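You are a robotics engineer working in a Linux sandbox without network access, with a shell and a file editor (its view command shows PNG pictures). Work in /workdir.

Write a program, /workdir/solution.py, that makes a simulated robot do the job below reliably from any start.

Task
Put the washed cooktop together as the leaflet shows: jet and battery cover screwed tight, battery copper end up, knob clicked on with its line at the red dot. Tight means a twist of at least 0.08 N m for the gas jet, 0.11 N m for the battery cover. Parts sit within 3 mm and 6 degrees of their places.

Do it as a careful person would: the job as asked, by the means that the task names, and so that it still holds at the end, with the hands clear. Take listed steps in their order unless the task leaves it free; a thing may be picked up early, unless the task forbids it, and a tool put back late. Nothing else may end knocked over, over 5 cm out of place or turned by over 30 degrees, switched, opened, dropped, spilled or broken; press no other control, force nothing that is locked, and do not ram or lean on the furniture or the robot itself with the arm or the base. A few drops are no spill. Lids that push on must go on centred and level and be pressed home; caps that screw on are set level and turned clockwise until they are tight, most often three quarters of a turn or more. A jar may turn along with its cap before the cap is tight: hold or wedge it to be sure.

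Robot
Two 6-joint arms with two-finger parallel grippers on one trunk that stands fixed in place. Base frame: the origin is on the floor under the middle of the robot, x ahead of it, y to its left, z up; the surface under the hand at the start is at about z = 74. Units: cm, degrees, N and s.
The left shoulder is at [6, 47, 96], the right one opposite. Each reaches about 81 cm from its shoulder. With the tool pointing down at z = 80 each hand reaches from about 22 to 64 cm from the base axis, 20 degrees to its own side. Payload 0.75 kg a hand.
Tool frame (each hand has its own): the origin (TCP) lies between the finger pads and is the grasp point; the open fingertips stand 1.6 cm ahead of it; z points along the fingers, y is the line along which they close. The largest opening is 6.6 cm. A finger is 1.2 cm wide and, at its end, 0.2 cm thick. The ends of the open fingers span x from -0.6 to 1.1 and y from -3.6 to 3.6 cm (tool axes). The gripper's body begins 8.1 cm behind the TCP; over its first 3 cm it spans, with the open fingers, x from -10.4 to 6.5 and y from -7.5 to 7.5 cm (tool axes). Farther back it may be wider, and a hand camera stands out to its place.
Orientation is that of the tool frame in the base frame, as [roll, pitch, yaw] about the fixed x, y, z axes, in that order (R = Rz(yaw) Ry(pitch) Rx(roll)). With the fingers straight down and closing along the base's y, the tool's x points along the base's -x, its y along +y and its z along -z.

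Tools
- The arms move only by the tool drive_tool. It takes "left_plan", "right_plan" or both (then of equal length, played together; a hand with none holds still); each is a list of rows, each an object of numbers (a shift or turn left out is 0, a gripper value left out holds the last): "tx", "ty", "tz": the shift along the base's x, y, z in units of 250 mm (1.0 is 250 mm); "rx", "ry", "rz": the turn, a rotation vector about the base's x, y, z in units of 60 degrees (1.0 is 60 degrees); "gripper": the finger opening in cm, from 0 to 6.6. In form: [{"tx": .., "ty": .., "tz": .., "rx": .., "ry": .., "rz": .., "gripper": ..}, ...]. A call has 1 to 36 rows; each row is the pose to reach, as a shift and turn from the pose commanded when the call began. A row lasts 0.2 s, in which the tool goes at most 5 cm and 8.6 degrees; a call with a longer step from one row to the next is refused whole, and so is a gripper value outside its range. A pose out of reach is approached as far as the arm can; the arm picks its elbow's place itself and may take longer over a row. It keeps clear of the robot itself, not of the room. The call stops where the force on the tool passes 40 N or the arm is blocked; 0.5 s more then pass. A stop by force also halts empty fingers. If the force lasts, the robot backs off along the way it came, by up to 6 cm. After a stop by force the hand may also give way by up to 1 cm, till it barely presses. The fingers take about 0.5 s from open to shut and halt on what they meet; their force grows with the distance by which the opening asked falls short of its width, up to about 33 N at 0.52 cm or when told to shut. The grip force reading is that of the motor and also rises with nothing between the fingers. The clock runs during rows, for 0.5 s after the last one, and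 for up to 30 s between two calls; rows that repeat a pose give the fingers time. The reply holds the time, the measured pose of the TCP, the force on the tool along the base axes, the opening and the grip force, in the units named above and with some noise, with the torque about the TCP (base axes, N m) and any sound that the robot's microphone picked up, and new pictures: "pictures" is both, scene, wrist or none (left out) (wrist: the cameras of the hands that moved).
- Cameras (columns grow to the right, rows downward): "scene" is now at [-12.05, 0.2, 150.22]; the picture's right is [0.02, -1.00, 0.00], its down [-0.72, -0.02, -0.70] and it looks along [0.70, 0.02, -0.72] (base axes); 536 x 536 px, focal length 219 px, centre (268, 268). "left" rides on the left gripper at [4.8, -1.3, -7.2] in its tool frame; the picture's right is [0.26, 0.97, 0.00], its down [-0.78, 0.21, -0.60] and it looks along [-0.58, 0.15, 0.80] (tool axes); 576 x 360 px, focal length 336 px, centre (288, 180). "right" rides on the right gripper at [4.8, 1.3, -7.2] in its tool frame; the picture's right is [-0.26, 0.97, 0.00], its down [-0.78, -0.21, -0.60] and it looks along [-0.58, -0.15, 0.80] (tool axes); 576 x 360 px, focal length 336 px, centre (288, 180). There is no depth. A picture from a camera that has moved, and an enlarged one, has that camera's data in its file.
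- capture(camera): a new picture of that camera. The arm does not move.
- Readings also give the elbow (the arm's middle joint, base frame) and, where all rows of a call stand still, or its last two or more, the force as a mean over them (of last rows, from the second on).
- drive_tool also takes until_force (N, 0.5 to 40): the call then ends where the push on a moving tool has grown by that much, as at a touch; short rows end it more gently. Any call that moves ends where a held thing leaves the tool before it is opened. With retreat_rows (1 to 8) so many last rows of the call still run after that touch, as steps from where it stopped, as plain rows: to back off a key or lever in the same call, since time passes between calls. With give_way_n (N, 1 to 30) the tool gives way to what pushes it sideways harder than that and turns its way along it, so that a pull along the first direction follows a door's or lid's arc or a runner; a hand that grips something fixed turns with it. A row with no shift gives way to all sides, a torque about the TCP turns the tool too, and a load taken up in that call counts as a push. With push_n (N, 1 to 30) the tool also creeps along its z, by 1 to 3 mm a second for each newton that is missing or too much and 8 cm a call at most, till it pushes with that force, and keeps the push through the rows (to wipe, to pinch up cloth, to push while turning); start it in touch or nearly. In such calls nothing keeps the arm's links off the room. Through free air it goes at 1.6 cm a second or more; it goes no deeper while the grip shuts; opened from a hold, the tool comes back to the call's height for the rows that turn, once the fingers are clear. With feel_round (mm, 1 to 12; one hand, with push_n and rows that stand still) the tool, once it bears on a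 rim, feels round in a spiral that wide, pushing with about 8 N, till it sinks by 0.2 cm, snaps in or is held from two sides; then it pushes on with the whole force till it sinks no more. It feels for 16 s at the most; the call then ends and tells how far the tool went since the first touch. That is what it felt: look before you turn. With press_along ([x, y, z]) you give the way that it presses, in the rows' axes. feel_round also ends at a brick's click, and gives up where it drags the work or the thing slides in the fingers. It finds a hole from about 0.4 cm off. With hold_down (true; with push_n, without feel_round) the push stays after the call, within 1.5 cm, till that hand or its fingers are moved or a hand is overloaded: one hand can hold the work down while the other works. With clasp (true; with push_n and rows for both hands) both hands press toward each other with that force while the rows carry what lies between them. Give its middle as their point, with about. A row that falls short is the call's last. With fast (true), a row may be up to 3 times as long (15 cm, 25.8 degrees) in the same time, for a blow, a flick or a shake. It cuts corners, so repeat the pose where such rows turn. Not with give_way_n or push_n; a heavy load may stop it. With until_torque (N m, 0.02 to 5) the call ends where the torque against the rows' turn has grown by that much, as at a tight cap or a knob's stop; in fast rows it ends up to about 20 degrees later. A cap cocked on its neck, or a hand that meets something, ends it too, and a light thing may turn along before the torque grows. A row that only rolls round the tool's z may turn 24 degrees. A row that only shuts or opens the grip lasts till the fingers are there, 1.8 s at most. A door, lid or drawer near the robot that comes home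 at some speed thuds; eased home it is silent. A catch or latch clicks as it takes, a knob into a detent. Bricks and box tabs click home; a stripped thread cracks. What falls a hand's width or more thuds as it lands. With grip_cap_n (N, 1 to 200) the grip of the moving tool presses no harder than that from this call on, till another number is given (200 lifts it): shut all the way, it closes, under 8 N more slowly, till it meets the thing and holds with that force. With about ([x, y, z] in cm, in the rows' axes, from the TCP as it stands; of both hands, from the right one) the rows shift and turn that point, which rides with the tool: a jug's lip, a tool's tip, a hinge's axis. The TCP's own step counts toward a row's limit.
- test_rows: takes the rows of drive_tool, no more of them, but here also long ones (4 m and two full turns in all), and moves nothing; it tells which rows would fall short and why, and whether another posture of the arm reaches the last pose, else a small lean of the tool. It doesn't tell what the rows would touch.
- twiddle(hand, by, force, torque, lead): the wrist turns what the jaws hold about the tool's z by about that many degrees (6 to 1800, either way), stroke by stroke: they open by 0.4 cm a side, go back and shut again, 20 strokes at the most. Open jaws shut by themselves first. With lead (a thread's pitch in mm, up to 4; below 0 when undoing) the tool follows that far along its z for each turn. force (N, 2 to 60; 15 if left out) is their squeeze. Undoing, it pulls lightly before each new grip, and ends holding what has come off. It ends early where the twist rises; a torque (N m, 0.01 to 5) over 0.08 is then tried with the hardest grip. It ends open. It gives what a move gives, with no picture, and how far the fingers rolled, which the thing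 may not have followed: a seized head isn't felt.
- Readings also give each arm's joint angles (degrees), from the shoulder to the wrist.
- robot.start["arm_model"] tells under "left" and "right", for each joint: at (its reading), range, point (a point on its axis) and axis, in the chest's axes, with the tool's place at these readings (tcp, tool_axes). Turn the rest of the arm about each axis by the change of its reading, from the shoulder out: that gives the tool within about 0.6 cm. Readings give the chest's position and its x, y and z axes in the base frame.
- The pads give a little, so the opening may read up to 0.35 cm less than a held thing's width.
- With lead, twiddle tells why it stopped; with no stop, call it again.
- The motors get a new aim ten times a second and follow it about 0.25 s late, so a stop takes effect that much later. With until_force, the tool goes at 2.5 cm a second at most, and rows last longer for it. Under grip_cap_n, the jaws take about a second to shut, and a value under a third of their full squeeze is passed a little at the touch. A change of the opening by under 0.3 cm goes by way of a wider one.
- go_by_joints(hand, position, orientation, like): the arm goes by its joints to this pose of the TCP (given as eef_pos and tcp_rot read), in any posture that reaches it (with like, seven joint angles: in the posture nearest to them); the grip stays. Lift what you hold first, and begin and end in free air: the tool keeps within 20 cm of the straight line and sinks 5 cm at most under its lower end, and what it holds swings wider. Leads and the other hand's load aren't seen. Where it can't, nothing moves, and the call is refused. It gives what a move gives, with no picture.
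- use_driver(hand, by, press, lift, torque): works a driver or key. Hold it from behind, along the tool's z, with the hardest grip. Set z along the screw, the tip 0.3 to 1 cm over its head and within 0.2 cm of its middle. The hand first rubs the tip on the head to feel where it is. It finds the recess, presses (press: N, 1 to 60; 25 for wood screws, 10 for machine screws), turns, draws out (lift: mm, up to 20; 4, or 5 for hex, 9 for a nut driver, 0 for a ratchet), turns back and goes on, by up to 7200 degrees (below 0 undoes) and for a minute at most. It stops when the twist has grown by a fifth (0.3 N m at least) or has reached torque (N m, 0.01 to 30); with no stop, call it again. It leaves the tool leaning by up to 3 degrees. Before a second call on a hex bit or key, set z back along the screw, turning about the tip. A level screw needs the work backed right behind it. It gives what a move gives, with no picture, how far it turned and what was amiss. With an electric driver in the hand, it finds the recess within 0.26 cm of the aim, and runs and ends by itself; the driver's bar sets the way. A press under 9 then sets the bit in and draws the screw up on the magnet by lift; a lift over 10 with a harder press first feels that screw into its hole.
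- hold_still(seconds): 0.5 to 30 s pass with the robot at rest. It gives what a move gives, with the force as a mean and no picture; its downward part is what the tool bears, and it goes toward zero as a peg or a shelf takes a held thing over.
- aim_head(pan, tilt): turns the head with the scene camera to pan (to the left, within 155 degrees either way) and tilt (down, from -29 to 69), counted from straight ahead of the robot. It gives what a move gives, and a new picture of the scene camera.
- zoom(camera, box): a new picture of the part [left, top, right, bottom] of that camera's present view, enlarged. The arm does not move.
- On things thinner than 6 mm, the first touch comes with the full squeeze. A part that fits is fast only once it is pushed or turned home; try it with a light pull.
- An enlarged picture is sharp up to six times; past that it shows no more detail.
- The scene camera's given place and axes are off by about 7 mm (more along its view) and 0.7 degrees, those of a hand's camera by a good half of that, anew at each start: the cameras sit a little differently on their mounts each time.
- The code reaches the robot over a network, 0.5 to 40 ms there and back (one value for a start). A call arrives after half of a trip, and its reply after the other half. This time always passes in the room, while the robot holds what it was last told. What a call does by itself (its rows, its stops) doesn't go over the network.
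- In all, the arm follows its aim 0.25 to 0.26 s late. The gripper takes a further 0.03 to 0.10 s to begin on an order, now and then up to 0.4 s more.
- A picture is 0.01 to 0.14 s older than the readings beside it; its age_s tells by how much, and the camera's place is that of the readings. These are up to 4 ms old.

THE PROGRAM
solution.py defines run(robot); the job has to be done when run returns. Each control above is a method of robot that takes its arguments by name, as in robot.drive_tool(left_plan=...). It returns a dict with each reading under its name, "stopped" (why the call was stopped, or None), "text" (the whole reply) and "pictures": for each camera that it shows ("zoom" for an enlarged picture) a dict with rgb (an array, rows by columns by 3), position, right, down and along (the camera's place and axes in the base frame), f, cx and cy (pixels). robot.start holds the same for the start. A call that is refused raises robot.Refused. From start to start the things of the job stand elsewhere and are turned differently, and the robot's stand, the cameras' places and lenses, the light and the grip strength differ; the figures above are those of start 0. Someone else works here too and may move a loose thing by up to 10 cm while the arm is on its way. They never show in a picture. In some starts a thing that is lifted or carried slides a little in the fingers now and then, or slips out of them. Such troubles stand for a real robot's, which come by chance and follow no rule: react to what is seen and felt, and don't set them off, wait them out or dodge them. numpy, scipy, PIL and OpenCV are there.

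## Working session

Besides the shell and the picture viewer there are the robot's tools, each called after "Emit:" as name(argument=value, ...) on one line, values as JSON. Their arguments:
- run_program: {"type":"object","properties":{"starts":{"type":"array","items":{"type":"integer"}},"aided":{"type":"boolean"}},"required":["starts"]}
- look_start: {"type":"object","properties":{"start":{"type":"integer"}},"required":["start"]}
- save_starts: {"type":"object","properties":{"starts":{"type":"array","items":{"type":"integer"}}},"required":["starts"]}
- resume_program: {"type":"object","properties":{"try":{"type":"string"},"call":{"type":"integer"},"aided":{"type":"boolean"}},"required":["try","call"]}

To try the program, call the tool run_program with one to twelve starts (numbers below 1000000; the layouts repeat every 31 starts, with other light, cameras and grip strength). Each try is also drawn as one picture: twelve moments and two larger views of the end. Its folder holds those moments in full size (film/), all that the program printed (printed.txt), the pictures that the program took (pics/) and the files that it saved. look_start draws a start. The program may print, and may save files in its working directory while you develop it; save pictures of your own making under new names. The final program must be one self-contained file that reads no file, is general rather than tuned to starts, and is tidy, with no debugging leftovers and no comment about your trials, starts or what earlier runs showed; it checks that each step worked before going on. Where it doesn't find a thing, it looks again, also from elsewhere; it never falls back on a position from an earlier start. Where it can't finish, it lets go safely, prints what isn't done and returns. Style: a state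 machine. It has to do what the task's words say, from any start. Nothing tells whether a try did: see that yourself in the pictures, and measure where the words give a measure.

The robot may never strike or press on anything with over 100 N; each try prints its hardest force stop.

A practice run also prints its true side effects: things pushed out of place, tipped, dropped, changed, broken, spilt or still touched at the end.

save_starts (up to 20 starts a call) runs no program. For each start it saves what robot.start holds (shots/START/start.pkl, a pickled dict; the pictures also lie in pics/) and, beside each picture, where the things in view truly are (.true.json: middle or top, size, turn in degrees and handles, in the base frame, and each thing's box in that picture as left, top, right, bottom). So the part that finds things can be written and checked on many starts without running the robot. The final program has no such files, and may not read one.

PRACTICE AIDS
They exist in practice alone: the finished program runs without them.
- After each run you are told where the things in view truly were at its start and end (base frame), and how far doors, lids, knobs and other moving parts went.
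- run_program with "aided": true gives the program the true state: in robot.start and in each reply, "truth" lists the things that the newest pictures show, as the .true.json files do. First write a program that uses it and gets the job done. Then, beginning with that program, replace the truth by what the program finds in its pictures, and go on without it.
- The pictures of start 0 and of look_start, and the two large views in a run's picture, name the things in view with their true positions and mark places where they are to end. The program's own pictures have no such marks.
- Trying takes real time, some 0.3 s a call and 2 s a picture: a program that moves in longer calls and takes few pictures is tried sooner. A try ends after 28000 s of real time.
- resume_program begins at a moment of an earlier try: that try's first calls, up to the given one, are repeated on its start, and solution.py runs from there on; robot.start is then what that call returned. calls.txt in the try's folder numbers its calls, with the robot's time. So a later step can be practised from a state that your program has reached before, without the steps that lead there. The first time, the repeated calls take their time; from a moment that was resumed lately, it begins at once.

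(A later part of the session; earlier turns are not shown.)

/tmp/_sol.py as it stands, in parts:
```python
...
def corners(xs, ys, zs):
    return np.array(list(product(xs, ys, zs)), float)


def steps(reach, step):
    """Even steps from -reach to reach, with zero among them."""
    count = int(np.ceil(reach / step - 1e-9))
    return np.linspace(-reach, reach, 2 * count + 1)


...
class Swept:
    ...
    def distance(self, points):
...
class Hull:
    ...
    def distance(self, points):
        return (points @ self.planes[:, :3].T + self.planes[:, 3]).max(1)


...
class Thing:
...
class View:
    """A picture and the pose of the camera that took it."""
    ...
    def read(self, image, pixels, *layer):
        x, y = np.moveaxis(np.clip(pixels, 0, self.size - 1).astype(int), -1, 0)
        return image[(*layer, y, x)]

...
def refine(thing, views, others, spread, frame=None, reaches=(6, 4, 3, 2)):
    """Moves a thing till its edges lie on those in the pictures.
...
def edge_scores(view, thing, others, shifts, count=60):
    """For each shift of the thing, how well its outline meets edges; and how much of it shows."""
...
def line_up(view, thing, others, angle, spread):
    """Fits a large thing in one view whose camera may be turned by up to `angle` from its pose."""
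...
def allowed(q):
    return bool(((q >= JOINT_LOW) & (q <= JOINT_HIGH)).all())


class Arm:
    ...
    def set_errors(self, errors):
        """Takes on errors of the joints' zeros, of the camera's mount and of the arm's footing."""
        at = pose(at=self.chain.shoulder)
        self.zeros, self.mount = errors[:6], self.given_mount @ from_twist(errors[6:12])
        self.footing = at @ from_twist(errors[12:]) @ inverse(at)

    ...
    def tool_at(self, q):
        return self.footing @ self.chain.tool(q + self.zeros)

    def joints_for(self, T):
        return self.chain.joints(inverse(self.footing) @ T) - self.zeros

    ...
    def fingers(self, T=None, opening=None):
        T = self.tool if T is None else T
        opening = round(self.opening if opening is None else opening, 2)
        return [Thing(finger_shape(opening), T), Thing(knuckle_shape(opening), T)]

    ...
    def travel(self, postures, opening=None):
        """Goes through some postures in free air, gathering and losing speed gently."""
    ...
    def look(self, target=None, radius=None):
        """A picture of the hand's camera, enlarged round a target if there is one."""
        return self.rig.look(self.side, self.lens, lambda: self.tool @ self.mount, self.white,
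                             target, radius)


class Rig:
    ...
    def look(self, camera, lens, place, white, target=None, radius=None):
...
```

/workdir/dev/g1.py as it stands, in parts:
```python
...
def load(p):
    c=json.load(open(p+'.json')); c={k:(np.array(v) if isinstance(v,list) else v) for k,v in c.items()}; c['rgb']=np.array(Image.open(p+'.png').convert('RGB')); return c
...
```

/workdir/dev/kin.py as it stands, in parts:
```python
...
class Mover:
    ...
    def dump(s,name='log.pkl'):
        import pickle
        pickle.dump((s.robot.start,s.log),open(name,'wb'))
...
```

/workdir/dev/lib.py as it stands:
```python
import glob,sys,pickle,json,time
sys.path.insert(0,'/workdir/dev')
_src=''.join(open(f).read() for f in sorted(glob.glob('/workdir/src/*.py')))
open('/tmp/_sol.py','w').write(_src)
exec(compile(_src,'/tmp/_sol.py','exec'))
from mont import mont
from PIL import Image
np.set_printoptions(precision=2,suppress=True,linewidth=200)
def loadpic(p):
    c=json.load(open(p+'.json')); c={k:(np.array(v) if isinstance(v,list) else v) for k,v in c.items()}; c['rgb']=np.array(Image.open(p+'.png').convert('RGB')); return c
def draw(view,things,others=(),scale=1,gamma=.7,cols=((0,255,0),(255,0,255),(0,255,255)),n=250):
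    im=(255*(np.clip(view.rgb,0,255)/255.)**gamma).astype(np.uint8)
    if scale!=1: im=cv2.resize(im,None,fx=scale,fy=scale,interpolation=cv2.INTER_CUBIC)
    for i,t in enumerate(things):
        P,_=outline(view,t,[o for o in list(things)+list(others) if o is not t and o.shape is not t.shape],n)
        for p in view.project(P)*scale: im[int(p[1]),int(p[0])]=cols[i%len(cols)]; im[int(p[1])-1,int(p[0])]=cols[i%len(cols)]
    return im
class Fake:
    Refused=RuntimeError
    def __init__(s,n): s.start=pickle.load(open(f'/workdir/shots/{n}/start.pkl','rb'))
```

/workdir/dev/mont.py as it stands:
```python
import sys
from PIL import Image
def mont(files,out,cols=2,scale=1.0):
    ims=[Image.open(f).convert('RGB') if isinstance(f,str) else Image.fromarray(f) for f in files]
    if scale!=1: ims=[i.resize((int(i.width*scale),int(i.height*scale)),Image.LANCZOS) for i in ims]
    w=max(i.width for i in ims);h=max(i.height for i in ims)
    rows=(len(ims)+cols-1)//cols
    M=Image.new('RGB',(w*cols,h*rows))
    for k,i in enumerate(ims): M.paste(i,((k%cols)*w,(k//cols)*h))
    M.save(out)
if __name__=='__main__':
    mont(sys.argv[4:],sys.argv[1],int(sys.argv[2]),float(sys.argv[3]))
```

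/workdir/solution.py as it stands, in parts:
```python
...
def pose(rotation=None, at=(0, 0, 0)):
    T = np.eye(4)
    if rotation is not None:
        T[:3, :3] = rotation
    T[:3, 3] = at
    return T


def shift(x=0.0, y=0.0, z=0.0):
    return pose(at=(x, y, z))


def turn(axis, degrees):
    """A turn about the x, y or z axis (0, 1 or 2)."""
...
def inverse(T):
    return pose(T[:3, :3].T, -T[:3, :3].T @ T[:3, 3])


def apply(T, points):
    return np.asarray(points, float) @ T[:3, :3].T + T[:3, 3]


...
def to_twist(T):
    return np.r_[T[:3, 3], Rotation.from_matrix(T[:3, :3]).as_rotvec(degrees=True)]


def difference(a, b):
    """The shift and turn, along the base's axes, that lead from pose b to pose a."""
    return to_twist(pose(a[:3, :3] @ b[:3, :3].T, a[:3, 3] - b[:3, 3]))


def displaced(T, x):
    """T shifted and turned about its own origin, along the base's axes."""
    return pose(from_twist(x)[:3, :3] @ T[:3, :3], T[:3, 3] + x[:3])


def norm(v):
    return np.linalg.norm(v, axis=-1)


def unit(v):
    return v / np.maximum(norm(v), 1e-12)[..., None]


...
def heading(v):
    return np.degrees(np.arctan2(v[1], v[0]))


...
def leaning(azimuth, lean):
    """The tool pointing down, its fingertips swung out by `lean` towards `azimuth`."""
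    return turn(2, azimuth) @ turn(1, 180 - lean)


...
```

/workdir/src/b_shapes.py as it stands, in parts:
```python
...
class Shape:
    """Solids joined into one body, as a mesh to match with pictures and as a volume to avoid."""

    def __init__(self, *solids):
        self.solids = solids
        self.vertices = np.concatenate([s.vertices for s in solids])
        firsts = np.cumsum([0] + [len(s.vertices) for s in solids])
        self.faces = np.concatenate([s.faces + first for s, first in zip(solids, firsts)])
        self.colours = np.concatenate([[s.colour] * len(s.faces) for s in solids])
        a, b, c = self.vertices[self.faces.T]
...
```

```bash
cd /workdir && cat > src/f_calib.py <<'E'


# ---------------------------------------------------------------- calibration

# How far an arm's joint zeros, camera mount and footing are expected to be off.
ARM_ERRORS = np.array([2.5] * 6 + [0.4] * 3 + [0.35] * 3 + [0.1, 0.1, 0.3, 0.3, 0.3, 0.1])
# Views of the cooktop that tell those errors apart: azimuth, lean, roll, distance.
CALIBRATION_VIEWS = [(0, 10, 0, 26), (0, 10, 50, 20), (-45, 45, 50, 36), (45, 45, 50, 36),
                     (45, 45, 100, 27), (45, 30, -50, 27), (0, 10, -100, 20), (0, 45, -100, 36),
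                     (-45, 45, -100, 27)]


def viewpoint(arm, target, azimuth, lean, roll, distance):
    """The tool pose that has a target in view just beyond the fingertips.

    The azimuth counts from the way from the shoulder to the target, positive towards the middle.
    """
    T = leaning(heading(target - arm.chain.shoulder) - arm.outward * azimuth, lean)
    T = T @ turn(2, -arm.outward * roll)
    camera = T @ arm.mount
    return pose(at=target - apply(camera, distance * unit(np.array([0, -0.3, 1])))) @ T


@dataclass
class Sighting:
    """The cooktop as a hand camera saw it from one posture."""
    arm: Arm
    q: np.ndarray
    seen: np.ndarray
    weights: np.ndarray


def calibrate(arms, sightings, cooktop):
    """Sets the arms' errors that fit the sightings; returns the cooktop's pose and the misfits."""

    def unpack(x):
        for arm, errors in zip(arms, x[3:].reshape(len(arms), -1)):
            arm.set_errors(errors)
        return displaced(cooktop, np.array([x[0], x[1], 0, 0, 0, x[2]]))

    def misfits(x):
        T = unpack(x)
        return np.array([s.weights @ difference(s.arm.tool_at(s.q) @ s.arm.mount @ s.seen, T)
                         for s in sightings])

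    spread = np.r_[3.0, 3.0, 3.0, np.tile(ARM_ERRORS, len(arms))]
    x = least_squares(lambda x: np.r_[misfits(x).ravel(), x / spread], np.zeros(len(spread)),
                      loss="soft_l1", f_scale=2.0, x_scale=spread, max_nfev=30).x
    return unpack(x), norm(misfits(x))
E
mkdir -p exp && cat > exp/collect.py <<'E'
def run(robot):
    import pickle,time
    np.set_printoptions(precision=2,suppress=True,linewidth=200)
    rig=Rig(robot); LOG=dict(start=robot.start,head=[],cal=[],survey=[],cap=[])
    def park(a): a.travel([a.joints_for(shift(30,48*a.outward,104)@leaning(0,10))])
    def keep(v,a=None): return dict(rgb=v.rgb.astype(np.uint8),f=v.f,cx=v.middle[0],cy=v.middle[1],position=v.eye,right=v.place[:3,0],down=v.place[:3,1],along=v.place[:3,2],side=a and a.side,reply={k:x for k,x in rig.reply.items() if k not in('pictures','text')})
    for a in rig.arms: park(a)
    sp=robot.start['pictures']['scene']; lens={k:sp[k] for k in('f','cx','cy')}; H=View(sp).place
    def head(t,r): return rig.look('scene',lens,lambda:H,None,np.array(t,float),r)
    for t,r in[((55,-2,82),42),((45,-3,81),24),((45,32,75),28),((42,-38,75),24),((64,-36,75),24)]: LOG['head'].append(keep(head(t,r)))
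    v=View(LOG['head'][0]); best=(-1,)
    sh=corners(steps(16,.45)+50,steps(14,.45),[80.8])
    for yaw in steps(9,3):
        s,n=edge_scores(v,Thing(COOKTOP,turn(2,yaw)),[],sh,100) if 0 else edge_scores(v,Thing(COOKTOP,shift(50,0,80.8)@turn(2,yaw)),[],sh-[50,0,80.8],100)
        if s.max()>best[0]: best=(s.max(),pose(at=sh[s.argmax()])@turn(2,yaw))
    f=refine(Thing(COOKTOP,best[1]),[View(LOG['head'][1])],[],[2,2,2,1,1,3],reaches=(12,8,6,4,3,2)); print('head',best[0],f.agreement,to_twist(f.pose))
    W=shift(f.pose[0,3],f.pose[1,3],80.8)@turn(2,heading(f.pose[:,0])); W0=W; S=[]
    for a in rig.arms:
        for k,c in enumerate(CALIBRATION_VIEWS):
            T=viewpoint(a,apply(W,[-6,0,0]),*c); q=a.joints_for(T)
            if not allowed(q): print('skip',c,q); continue
            up=np.array([0,-7,0,0,0,0]); a.travel([a.q+up,q+up,q] if k else [q+up,q]); v=a.look(); LOG['cal'].append(keep(v,a)); t=time.time()
            f=line_up(v,Thing(COOKTOP,W),a.fingers(),10 if k<3 else 5,[3,3,3,5,5,5])
            if f.agreement>.6:
                S.append(Sighting(a,a.q,inverse(v.place)@f.pose,np.linalg.cholesky(f.information+1e-6*np.eye(6)).T)); W,m=calibrate(rig.arms,S,W0)
            print(a.side,c,round(f.agreement,2),difference(f.pose,W),'servo',difference(a.tool,T)[:3],round(time.time()-t,1))
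        park(a)
    print(m,to_twist(W)); LOG['W']=W
    for a in rig.arms: print(a.zeros,to_twist(inverse(a.given_mount)@a.mount),to_twist(inverse(pose(at=a.chain.shoulder))@a.footing@pose(at=a.chain.shoulder)))
    LOG['cal_state']={a.side:(a.zeros,a.mount,a.footing) for a in rig.arms}
    for a in rig.arms:
        for x,y,az,lean,roll in[(36,22,0,-20,0),(36,44,0,-20,0),(54,46,0,-12,0),(54,24,0,-12,0)]+([(70,28,0,5,0),(70,44,0,5,0)] if a is rig.right else []):
            y=y*a.outward-(4 if a is rig.right else 0)
            T=viewpoint(a,np.array([x,y,75.]),az,lean,roll,32); q=a.joints_for(T)
            if not allowed(q): print('skip',x,y,q); continue
            a.travel([q]); LOG['survey'].append(keep(a.look(),a))
        if a is rig.right:
            c=[t for t in robot.start['truth'] if t['name']=='burner cap'][0]; P=np.array(c['centre'])
            for az,lean,roll,d in[(0,5,0,22),(-25,35,0,24),(25,35,0,24)]:
                T=viewpoint(a,P,az,lean,roll,d); q=a.joints_for(T)
                if allowed(q) and (T[0,3]>rig.right.chain.shoulder[0]+0) and (lean<10 or T[0,3]>W[0,3]+3):
                    a.travel([a.q+up*1.5,q+up*1.5,q]); LOG['cap'].append(keep(a.look(P,3),a))
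            a.travel([a.q+up*1.5])
        park(a)
    pickle.dump(LOG,open('log.pkl','wb'))
E
cat > build.sh <<'E'
#!/bin/bash
cd /workdir; cat src/*.py "$@" > solution.py; python3 -c "import ast;ast.parse(open('/workdir/solution.py').read())"; wc -l solution.py
E
chmod +x build.sh; ./build.sh exp/collect.py
```

```text
785 solution.py
```

Emit:
run_program(starts=[3,27], aided=true)

```text
start 3: the program ran to its end; ended at 152 s after 62 calls; force stops 0; side effects: none; picture: runs/011_start3/film.png
truly, at the start (base frame, cm): single-burner cooktop middle [52.7, -1.2, 78.3], turned -88.0 degrees; drip guard middle [55.1, 35.9, 75.2], turned -32.0 degrees; burner cup middle [34.9, 50.7, 75.9], turned -103.0 degrees; flame ring middle [39.2, 28.5, 75.1], turned 59.0 degrees; burner crown middle [48.3, 16.4, 75.9], turned 98.0 degrees; burner cap middle [72.7, -32.1, 74.9], turned 104.0 degrees; pan support finger middle [39.1, -25.1, 78.6], turned -90.0 degrees; pan support finger middle [45.1, -25.1, 78.6], turned -90.0 degrees; pan support finger middle [51.1, -25.1, 78.6], turned -90.0 degrees; pan support finger middle [39.1, -38.1, 78.6], turned -90.0 degrees; pan support finger middle [45.1, -38.1, 78.6], turned -90.0 degrees; igniter battery middle [61.0, -52.2, 76.5], turned 58.0 degrees; gas jet middle [62.6, -43.8, 75.4], turned 59.0 degrees; battery cover middle [38.1, 20.1, 75.7], turned 34.0 degrees; gas knob middle [60.5, -37.4, 75.8], turned 53.0 degrees; cream parts tray middle [49.6, -32.0, 75.7], turned -90.0 degrees
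truly, at the end (base frame, cm): single-burner cooktop middle [52.7, -1.2, 78.3], turned -88.0 degrees; drip guard middle [55.1, 35.9, 75.2], turned -32.0 degrees; burner cup middle [34.9, 50.7, 75.9], turned -103.0 degrees; flame ring middle [39.2, 28.5, 75.1], turned 59.0 degrees; burner crown middle [48.3, 16.4, 75.9], turned 98.0 degrees; burner cap middle [72.7, -32.1, 74.9], turned 104.0 degrees; pan support finger middle [39.1, -25.1, 78.6], turned -90.0 degrees; pan support finger middle [45.1, -25.1, 78.6], turned -90.0 degrees; pan support finger middle [51.1, -25.1, 78.6], turned -90.0 degrees; pan support finger middle [39.1, -38.1, 78.6], turned -90.0 degrees; pan support finger middle [45.1, -38.1, 78.6], turned -90.0 degrees; igniter battery middle [61.0, -52.2, 76.5], turned 58.0 degrees; gas jet middle [62.6, -43.8, 75.4], turned 59.0 degrees; battery cover middle [38.1, 20.1, 75.7], turned 34.0 degrees; gas knob middle [60.5, -37.4, 75.8], turned 53.0 degrees; cream parts tray middle [49.6, -32.0, 75.7], turned -90.0 degrees
head 0.5389093 0.9057239057239057 [55.31 -0.75 81.57 -0.12 -0.21  1.53]
left (0, 10, 0, 26) 0.83 [-0.7  -1.35  0.13  0.63 -1.29 -3.28] servo [ 0.79  1.2  -0.25] 0.5
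skip (0, 10, 50, 20) [-50.69  64.05  11.06   1.33  94.52 -49.75]
left (-45, 45, 50, 36) 0.8 [ 0.77  1.02 -0.33  2.8   1.08 -0.83] servo [-0.85 -0.55  0.51] 0.6
left (45, 45, 50, 36) 0.84 [ 0.22 -0.03  0.06 -0.16 -0.48 -0.04] servo [-0.09 -0.05 -0.14] 0.4
left (45, 45, 100, 27) 0.86 [-0.18 -0.06  0.01  0.1  -0.03  0.09] servo [ 0.    0.11 -0.52] 0.5
left (45, 30, -50, 27) 0.84 [ 0.01 -0.    0.03 -0.03 -0.07  0.04] servo [ 0.06  0.02 -0.35] 0.5
skip (0, 10, -100, 20) [-46.54  63.89  11.41  -0.25  94.38 107.15]
left (0, 45, -100, 36) 0.84 [ 0.02  0.05  0.04  0.19 -0.17 -0.  ] servo [-0.12 -0.19 -0.35] 0.6
left (-45, 45, -100, 27) 0.82 [ 0.02  0.01 -0.02  0.09 -0.08  0.03] servo [ 0.11  0.05 -0.6 ] 0.6
right (0, 10, 0, 26) 0.87 [ 1.62 -0.3   0.15 -2.67 -4.1   0.34] servo [-0.5  -0.31  0.08] 1.2
right (0, 10, 50, 20) 0.85 [-0.01 -0.17 -0.02 -0.53  0.03  0.05] servo [ 0.51  0.07 -0.18] 1.3
right (-45, 45, 50, 36) 0.8 [-0.04 -0.38 -0.58 -0.63  0.45 -0.08] servo [-0.18  0.14 -1.1 ] 1.4
right (45, 45, 50, 36) 0.86 [-0.15 -0.02 -0.2  -0.06  0.17 -0.31] servo [ 0.31  0.   -0.34] 1.0
right (45, 45, 100, 27) 0.86 [-0.08 -0.03  0.01 -0.32  0.03 -0.17] servo [ 0.2  -0.02 -0.28] 0.9
right (45, 30, -50, 27) 0.85 [ 0.02 -0.06 -0.01 -0.05  0.04 -0.07] servo [ 0.    0.01 -0.43] 1.0
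skip (0, 10, -100, 20) [  46.77   56.02   27.12   -4.28   86.25 -100.4 ]
right (0, 45, -100, 36) 0.84 [-0.01 -0.12 -0.06 -0.09  0.1  -0.06] servo [ 0.    0.13 -0.04] 1.0
right (-45, 45, -100, 27) 0.82 [ 0.03  0.02  0.02 -0.03 -0.06 -0.09] servo [-0.03 -0.02 -0.2 ] 1.2
[0.3  0.6  0.93 0.61 0.55 0.66 0.73 0.95 0.95 0.91 0.68 1.04 0.58 1.12 0.58] [55.4  -0.96 80.8   0.    0.    1.52]
[ 0.27  0.09 -0.1  -0.06  0.29 -5.52] [ 0.11  0.04 -0.09  0.26 -0.2  -0.26] [-0.    0.05  0.06  0.02  0.02  0.  ]
[-1.44  0.22 -1.12  4.14  1.54 -0.9 ] [ 0.13 -0.04 -0.28  0.39  0.21  0.12] [ 0.   -0.05 -0.06  0.27  0.26 -0.  ]
skip 54 24 [-27.41  57.61  11.31  -0.33 122.78   3.83]
skip 70 -32 [ 15.8   54.74  18.84  -4.58 100.6    1.95]

start 27: the program ran to its end; ended at 150 s after 62 calls; force stops 0; side effects: none; picture: runs/011_start27/film.png
truly, at the start (base frame, cm): single-burner cooktop middle [50.5, -1.3, 78.3], turned -92.0 degrees; drip guard middle [58.0, 37.3, 75.2], turned -74.0 degrees; burner cup middle [38.8, 19.2, 76.3], turned 147.0 degrees; flame ring middle [48.2, 20.4, 75.1], turned 31.0 degrees; burner crown middle [43.0, 36.1, 75.9], turned -140.0 degrees; burner cap middle [67.2, -18.9, 75.0], turned 76.0 degrees; pan support finger middle [39.1, -25.1, 78.6], turned -90.0 degrees; pan support finger middle [45.1, -25.1, 78.6], turned -90.0 degrees; pan support finger middle [51.1, -25.1, 78.6], turned -90.0 degrees; pan support finger middle [39.1, -38.1, 78.6], turned -90.0 degrees; pan support finger middle [45.1, -38.1, 78.6], turned -90.0 degrees; igniter battery middle [52.4, -46.2, 76.9], turned 139.0 degrees; gas jet middle [55.8, -43.9, 75.4], turned 95.0 degrees; battery cover middle [42.9, 42.2, 75.7], turned -125.0 degrees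; gas knob middle [55.4, -25.8, 75.8], turned -97.0 degrees; cream parts tray middle [49.6, -32.0, 75.7], turned -90.0 degrees
truly, at the end (base frame, cm): single-burner cooktop middle [50.5, -1.3, 78.3], turned -92.0 degrees; drip guard middle [58.0, 37.3, 75.2], turned -74.0 degrees; burner cup middle [38.8, 19.2, 76.3], turned 147.0 degrees; flame ring middle [48.2, 20.4, 75.1], turned 31.0 degrees; burner crown middle [43.0, 36.1, 75.9], turned -140.0 degrees; burner cap middle [67.2, -18.9, 75.0], turned 76.0 degrees; pan support finger middle [39.1, -25.1, 78.6], turned -90.0 degrees; pan support finger middle [45.1, -25.1, 78.6], turned -90.0 degrees; pan support finger middle [51.1, -25.1, 78.6], turned -90.0 degrees; pan support finger middle [39.1, -38.1, 78.6], turned -90.0 degrees; pan support finger middle [45.1, -38.1, 78.6], turned -90.0 degrees; igniter battery middle [52.4, -46.2, 76.9], turned 139.0 degrees; gas jet middle [55.8, -43.9, 75.4], turned 95.0 degrees; battery cover middle [42.9, 42.2, 75.7], turned -125.0 degrees; gas knob middle [55.4, -25.8, 75.8], turned -97.0 degrees; cream parts tray middle [49.6, -32.0, 75.7], turned -90.0 degrees
head 0.52938265 0.9288135593220339 [52.32 -1.41 79.49  0.36  0.43 -2.03]
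left (0, 10, 0, 26) 0.88 [ 0.39  2.36 -0.46  3.81 -0.51 -0.35] servo [-0.17 -1.2   0.51] 0.6
skip (0, 10, 50, 20) [-51.12  54.52  29.87   2.88  88.18 -51.02]
left (-45, 45, 50, 36) 0.81 [-0.67 -1.02 -0.28 -1.12 -0.14 -0.09] servo [ 0.27  0.33 -0.15] 0.7
left (45, 45, 50, 36) 0.85 [-0.12  0.03  0.09 -0.1  -0.25 -0.4 ] servo [-0.    0.12 -0.31] 0.4
left (45, 45, 100, 27) 0.88 [ 0.11  0.07  0.01 -0.07 -0.06 -0.03] servo [ 0.02 -0.   -0.28] 0.4
left (45, 30, -50, 27) 0.87 [ 0.04 -0.05 -0.05  0.24 -0.03 -0.08] servo [-0.08  0.13 -0.15] 0.5
skip (0, 10, -100, 20) [-47.9   63.79  11.36   2.53  96.93 102.22]
left (0, 45, -100, 36) 0.85 [-0.05  0.12 -0.02  0.02 -0.02  0.13] servo [-0.09  0.05 -0.18] 0.5
left (-45, 45, -100, 27) 0.85 [-0.02  0.03  0.02  0.2  -0.12  0.04] servo [ 0.04  0.08 -0.06] 0.5
right (0, 10, 0, 26) 0.9 [-1.8  -1.42 -0.5  -2.3   2.71  1.24] servo [ 1.11  0.74 -0.42] 1.2
right (0, 10, 50, 20) 0.87 [-0.43 -0.07  0.04 -0.03  0.37 -0.34] servo [ 0.13 -0.05 -0.21] 1.1
right (-45, 45, 50, 36) 0.88 [-0.15  0.14 -0.08 -0.42  0.43 -0.34] servo [-0.25 -0.05 -0.14] 1.3
right (45, 45, 50, 36) 0.88 [ 0.11  0.05  0.08  0.15 -0.41  0.07] servo [ 0.14  0.01 -0.24] 1.0
right (45, 45, 100, 27) 0.88 [-0.02  0.02  0.04 -0.01 -0.06  0.02] servo [ 0.02  0.01 -0.43] 1.2
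right (45, 30, -50, 27) 0.89 [-0.03  0.04 -0.01  0.16  0.04  0.03] servo [ 0.11 -0.06 -0.56] 1.0
right (0, 10, -100, 20) 0.89 [ 0.02  0.01  0.   -0.09  0.17  0.05] servo [ 0.05  0.3  -0.19] 1.4
right (0, 45, -100, 36) 0.89 [-0.05 -0.14 -0.03 -0.14 -0.05 -0.15] servo [-0.05  0.02 -0.83] 1.3
right (-45, 45, -100, 27) 0.89 [-0.    0.17  0.08  0.06 -0.    0.08] servo [-0.08 -0.46 -0.99] 0.9
[1.73 1.27 0.69 0.88 1.05 0.53 1.13 2.   0.73 0.86 0.59 1.63 0.95 0.89 2.73 2.16] [54.16 -1.29 80.8   0.    0.   -1.34]
[ 1.14  0.11 -0.32 -2.85 -1.74  0.02] [-0.4   0.11  0.16 -0.61  0.04  0.06] [ 0.    0.07 -0.02 -0.13  0.03  0.  ]
[ 0.37  0.38 -0.03 -0.94 -3.51  1.92] [ 0.07 -0.06  0.47 -0.06  0.14  0.14] [-0.   -0.07  0.1  -0.03 -0.25  0.  ]
skip 54 24 [-28.15  51.07  23.93   2.66 118.98  -1.51]
skip 70 -32 [ 14.43  49.05  28.63   0.89 100.7   -0.32]
```

```bash
cd /workdir && cat > /tmp/t4.py <<'E'
exec(open('/workdir/dev/lib.py').read())
L=pickle.load(open('runs/011_start27/log.pkl','rb')); M=pickle.load(open('runs/011_start3/log.pkl','rb'))
mont([p['rgb'] for p in L['head']+M['head'][:3]],'/tmp/a.png',4,.8)
mont([p['rgb'][::-1,::-1] for p in L['survey']+L['cap']+M['cap']],'/tmp/b.png',4,.75)
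E
python3 /tmp/t4.py
```

```text
(no output)
```

View /tmp/a.png

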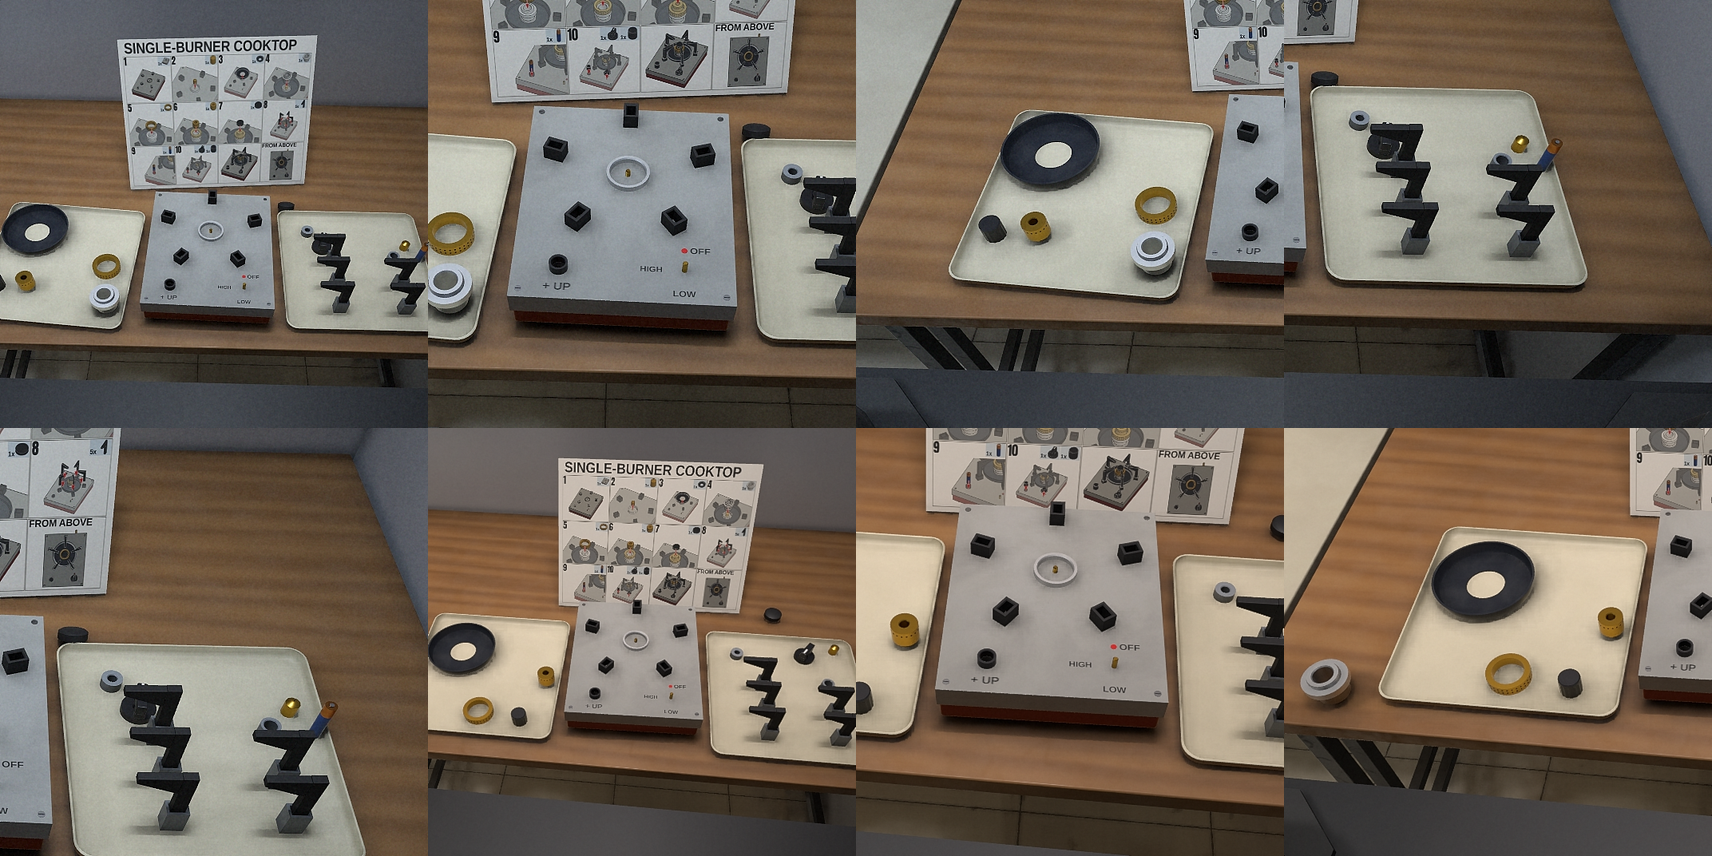

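View /tmp/b.png

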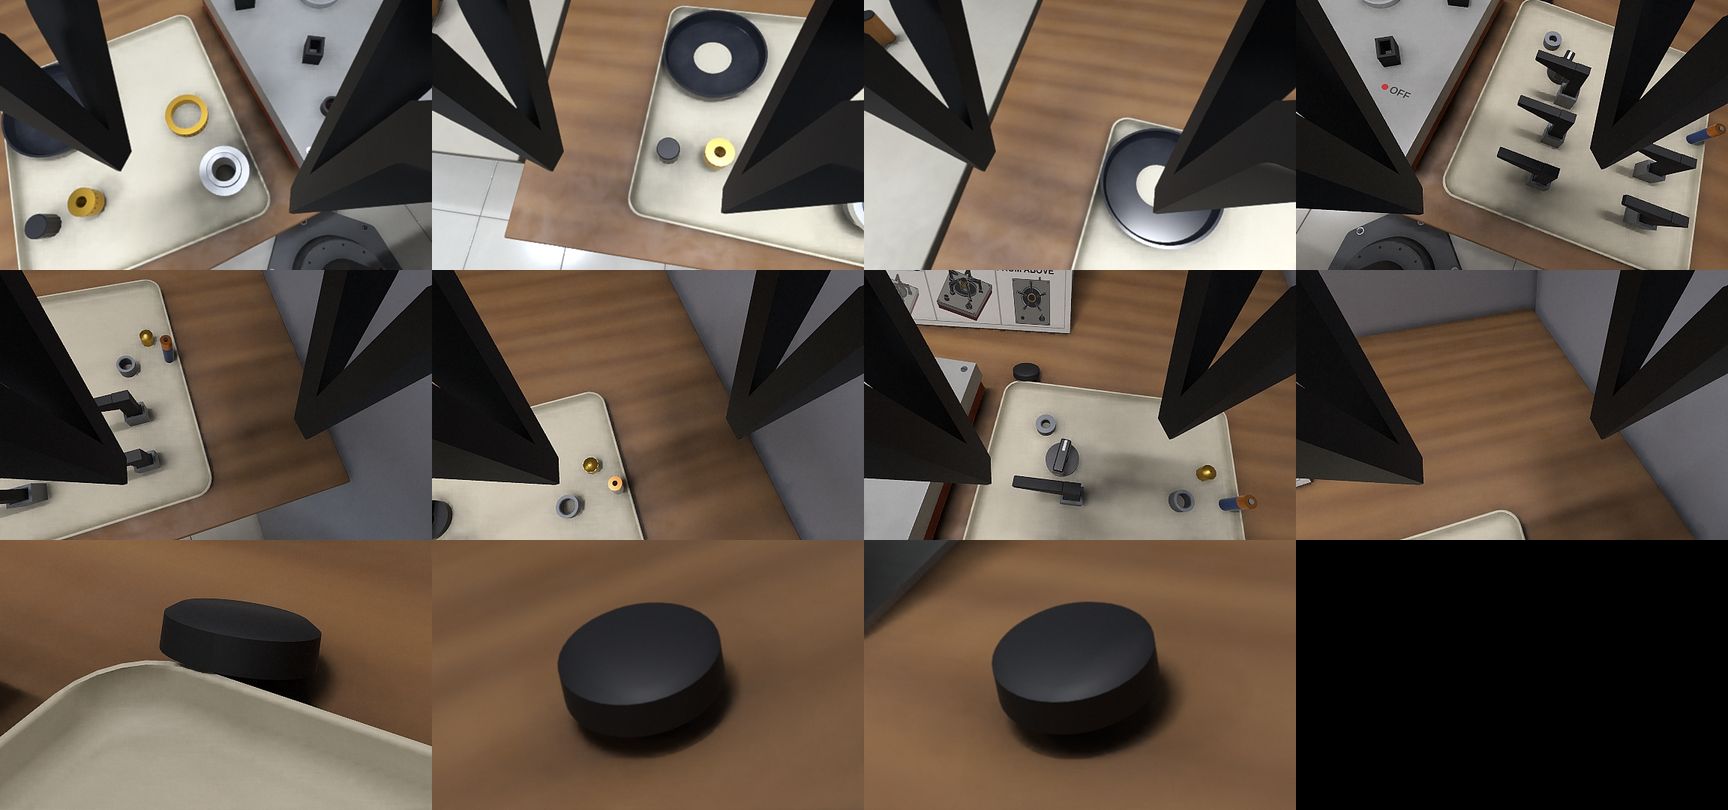

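```bash
cd /workdir && python3 - <<'E'
s=open('exp/collect.py').read()
s=s.replace("            print(a.side,c,round(f.agreement,2),difference(f.pose,W),'servo',difference(a.tool,T)[:3],round(time.time()-t,1))\n","")
s=s.replace("print('skip',c,q); ","").replace("print('skip',x,y,q); ","").replace("    for a in rig.arms: print(a.zeros","    if 0: print(a.zeros")
i=s.index("        if a is rig.right:\n            c=[t"); j=s.index("        park(a)\n    pickle")
s=s[:i]+'''        for c in TR.values():
            P=np.array(c['centre'])
            if P[1]*a.outward<8 or 'tray' in c['name'] or 'cooktop' in c['name']: continue
            n=0
            for az,lean,roll,d in[(0,-15,0,22),(0,0,0,22),(0,15,0,24),(20,25,60,24),(20,30,0,26),(20,35,60,28)]:
                T=viewpoint(a,P,az,lean,roll,d); q=a.joints_for(T); pts=np.r_[apply(T,a.palm.vertices),[T[:3,3]-[0,0,2]]]
                if allowed(q) and pts[:,2].min()>85 and pts[:,1].min()>-58 and n<(1 if 'support' in c['name'] else 2) and (n==0 or roll):
                    a.travel([a.q+up*.5,q+up*.5,q]); k=keep(a.look(P,max(c['size'])*.7+1.5),a); k['name']=c['name']; k['truth']=c; LOG['cap'].append(k); n+=1
        a.travel([a.q+up*1.5])
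'''+s[j:]
s=s.replace("    v=View(LOG['head'][0])","    TR={}\n    for p in [robot.start]+[p['reply'] for p in LOG['head']]:\n        for t in p['truth']: TR[(t['name'],round(t['centre'][0]/2),round(t['centre'][1]/2))]=t\n    LOG['truth']=list(TR.values())\n    v=View(LOG['head'][0])")
s=s.replace("((55,-2,82),42)","((55,-2,82),70)")
open('exp/collect.py','w').write(s)
E
./build.sh exp/collect.py
```

```text
790 solution.py
```

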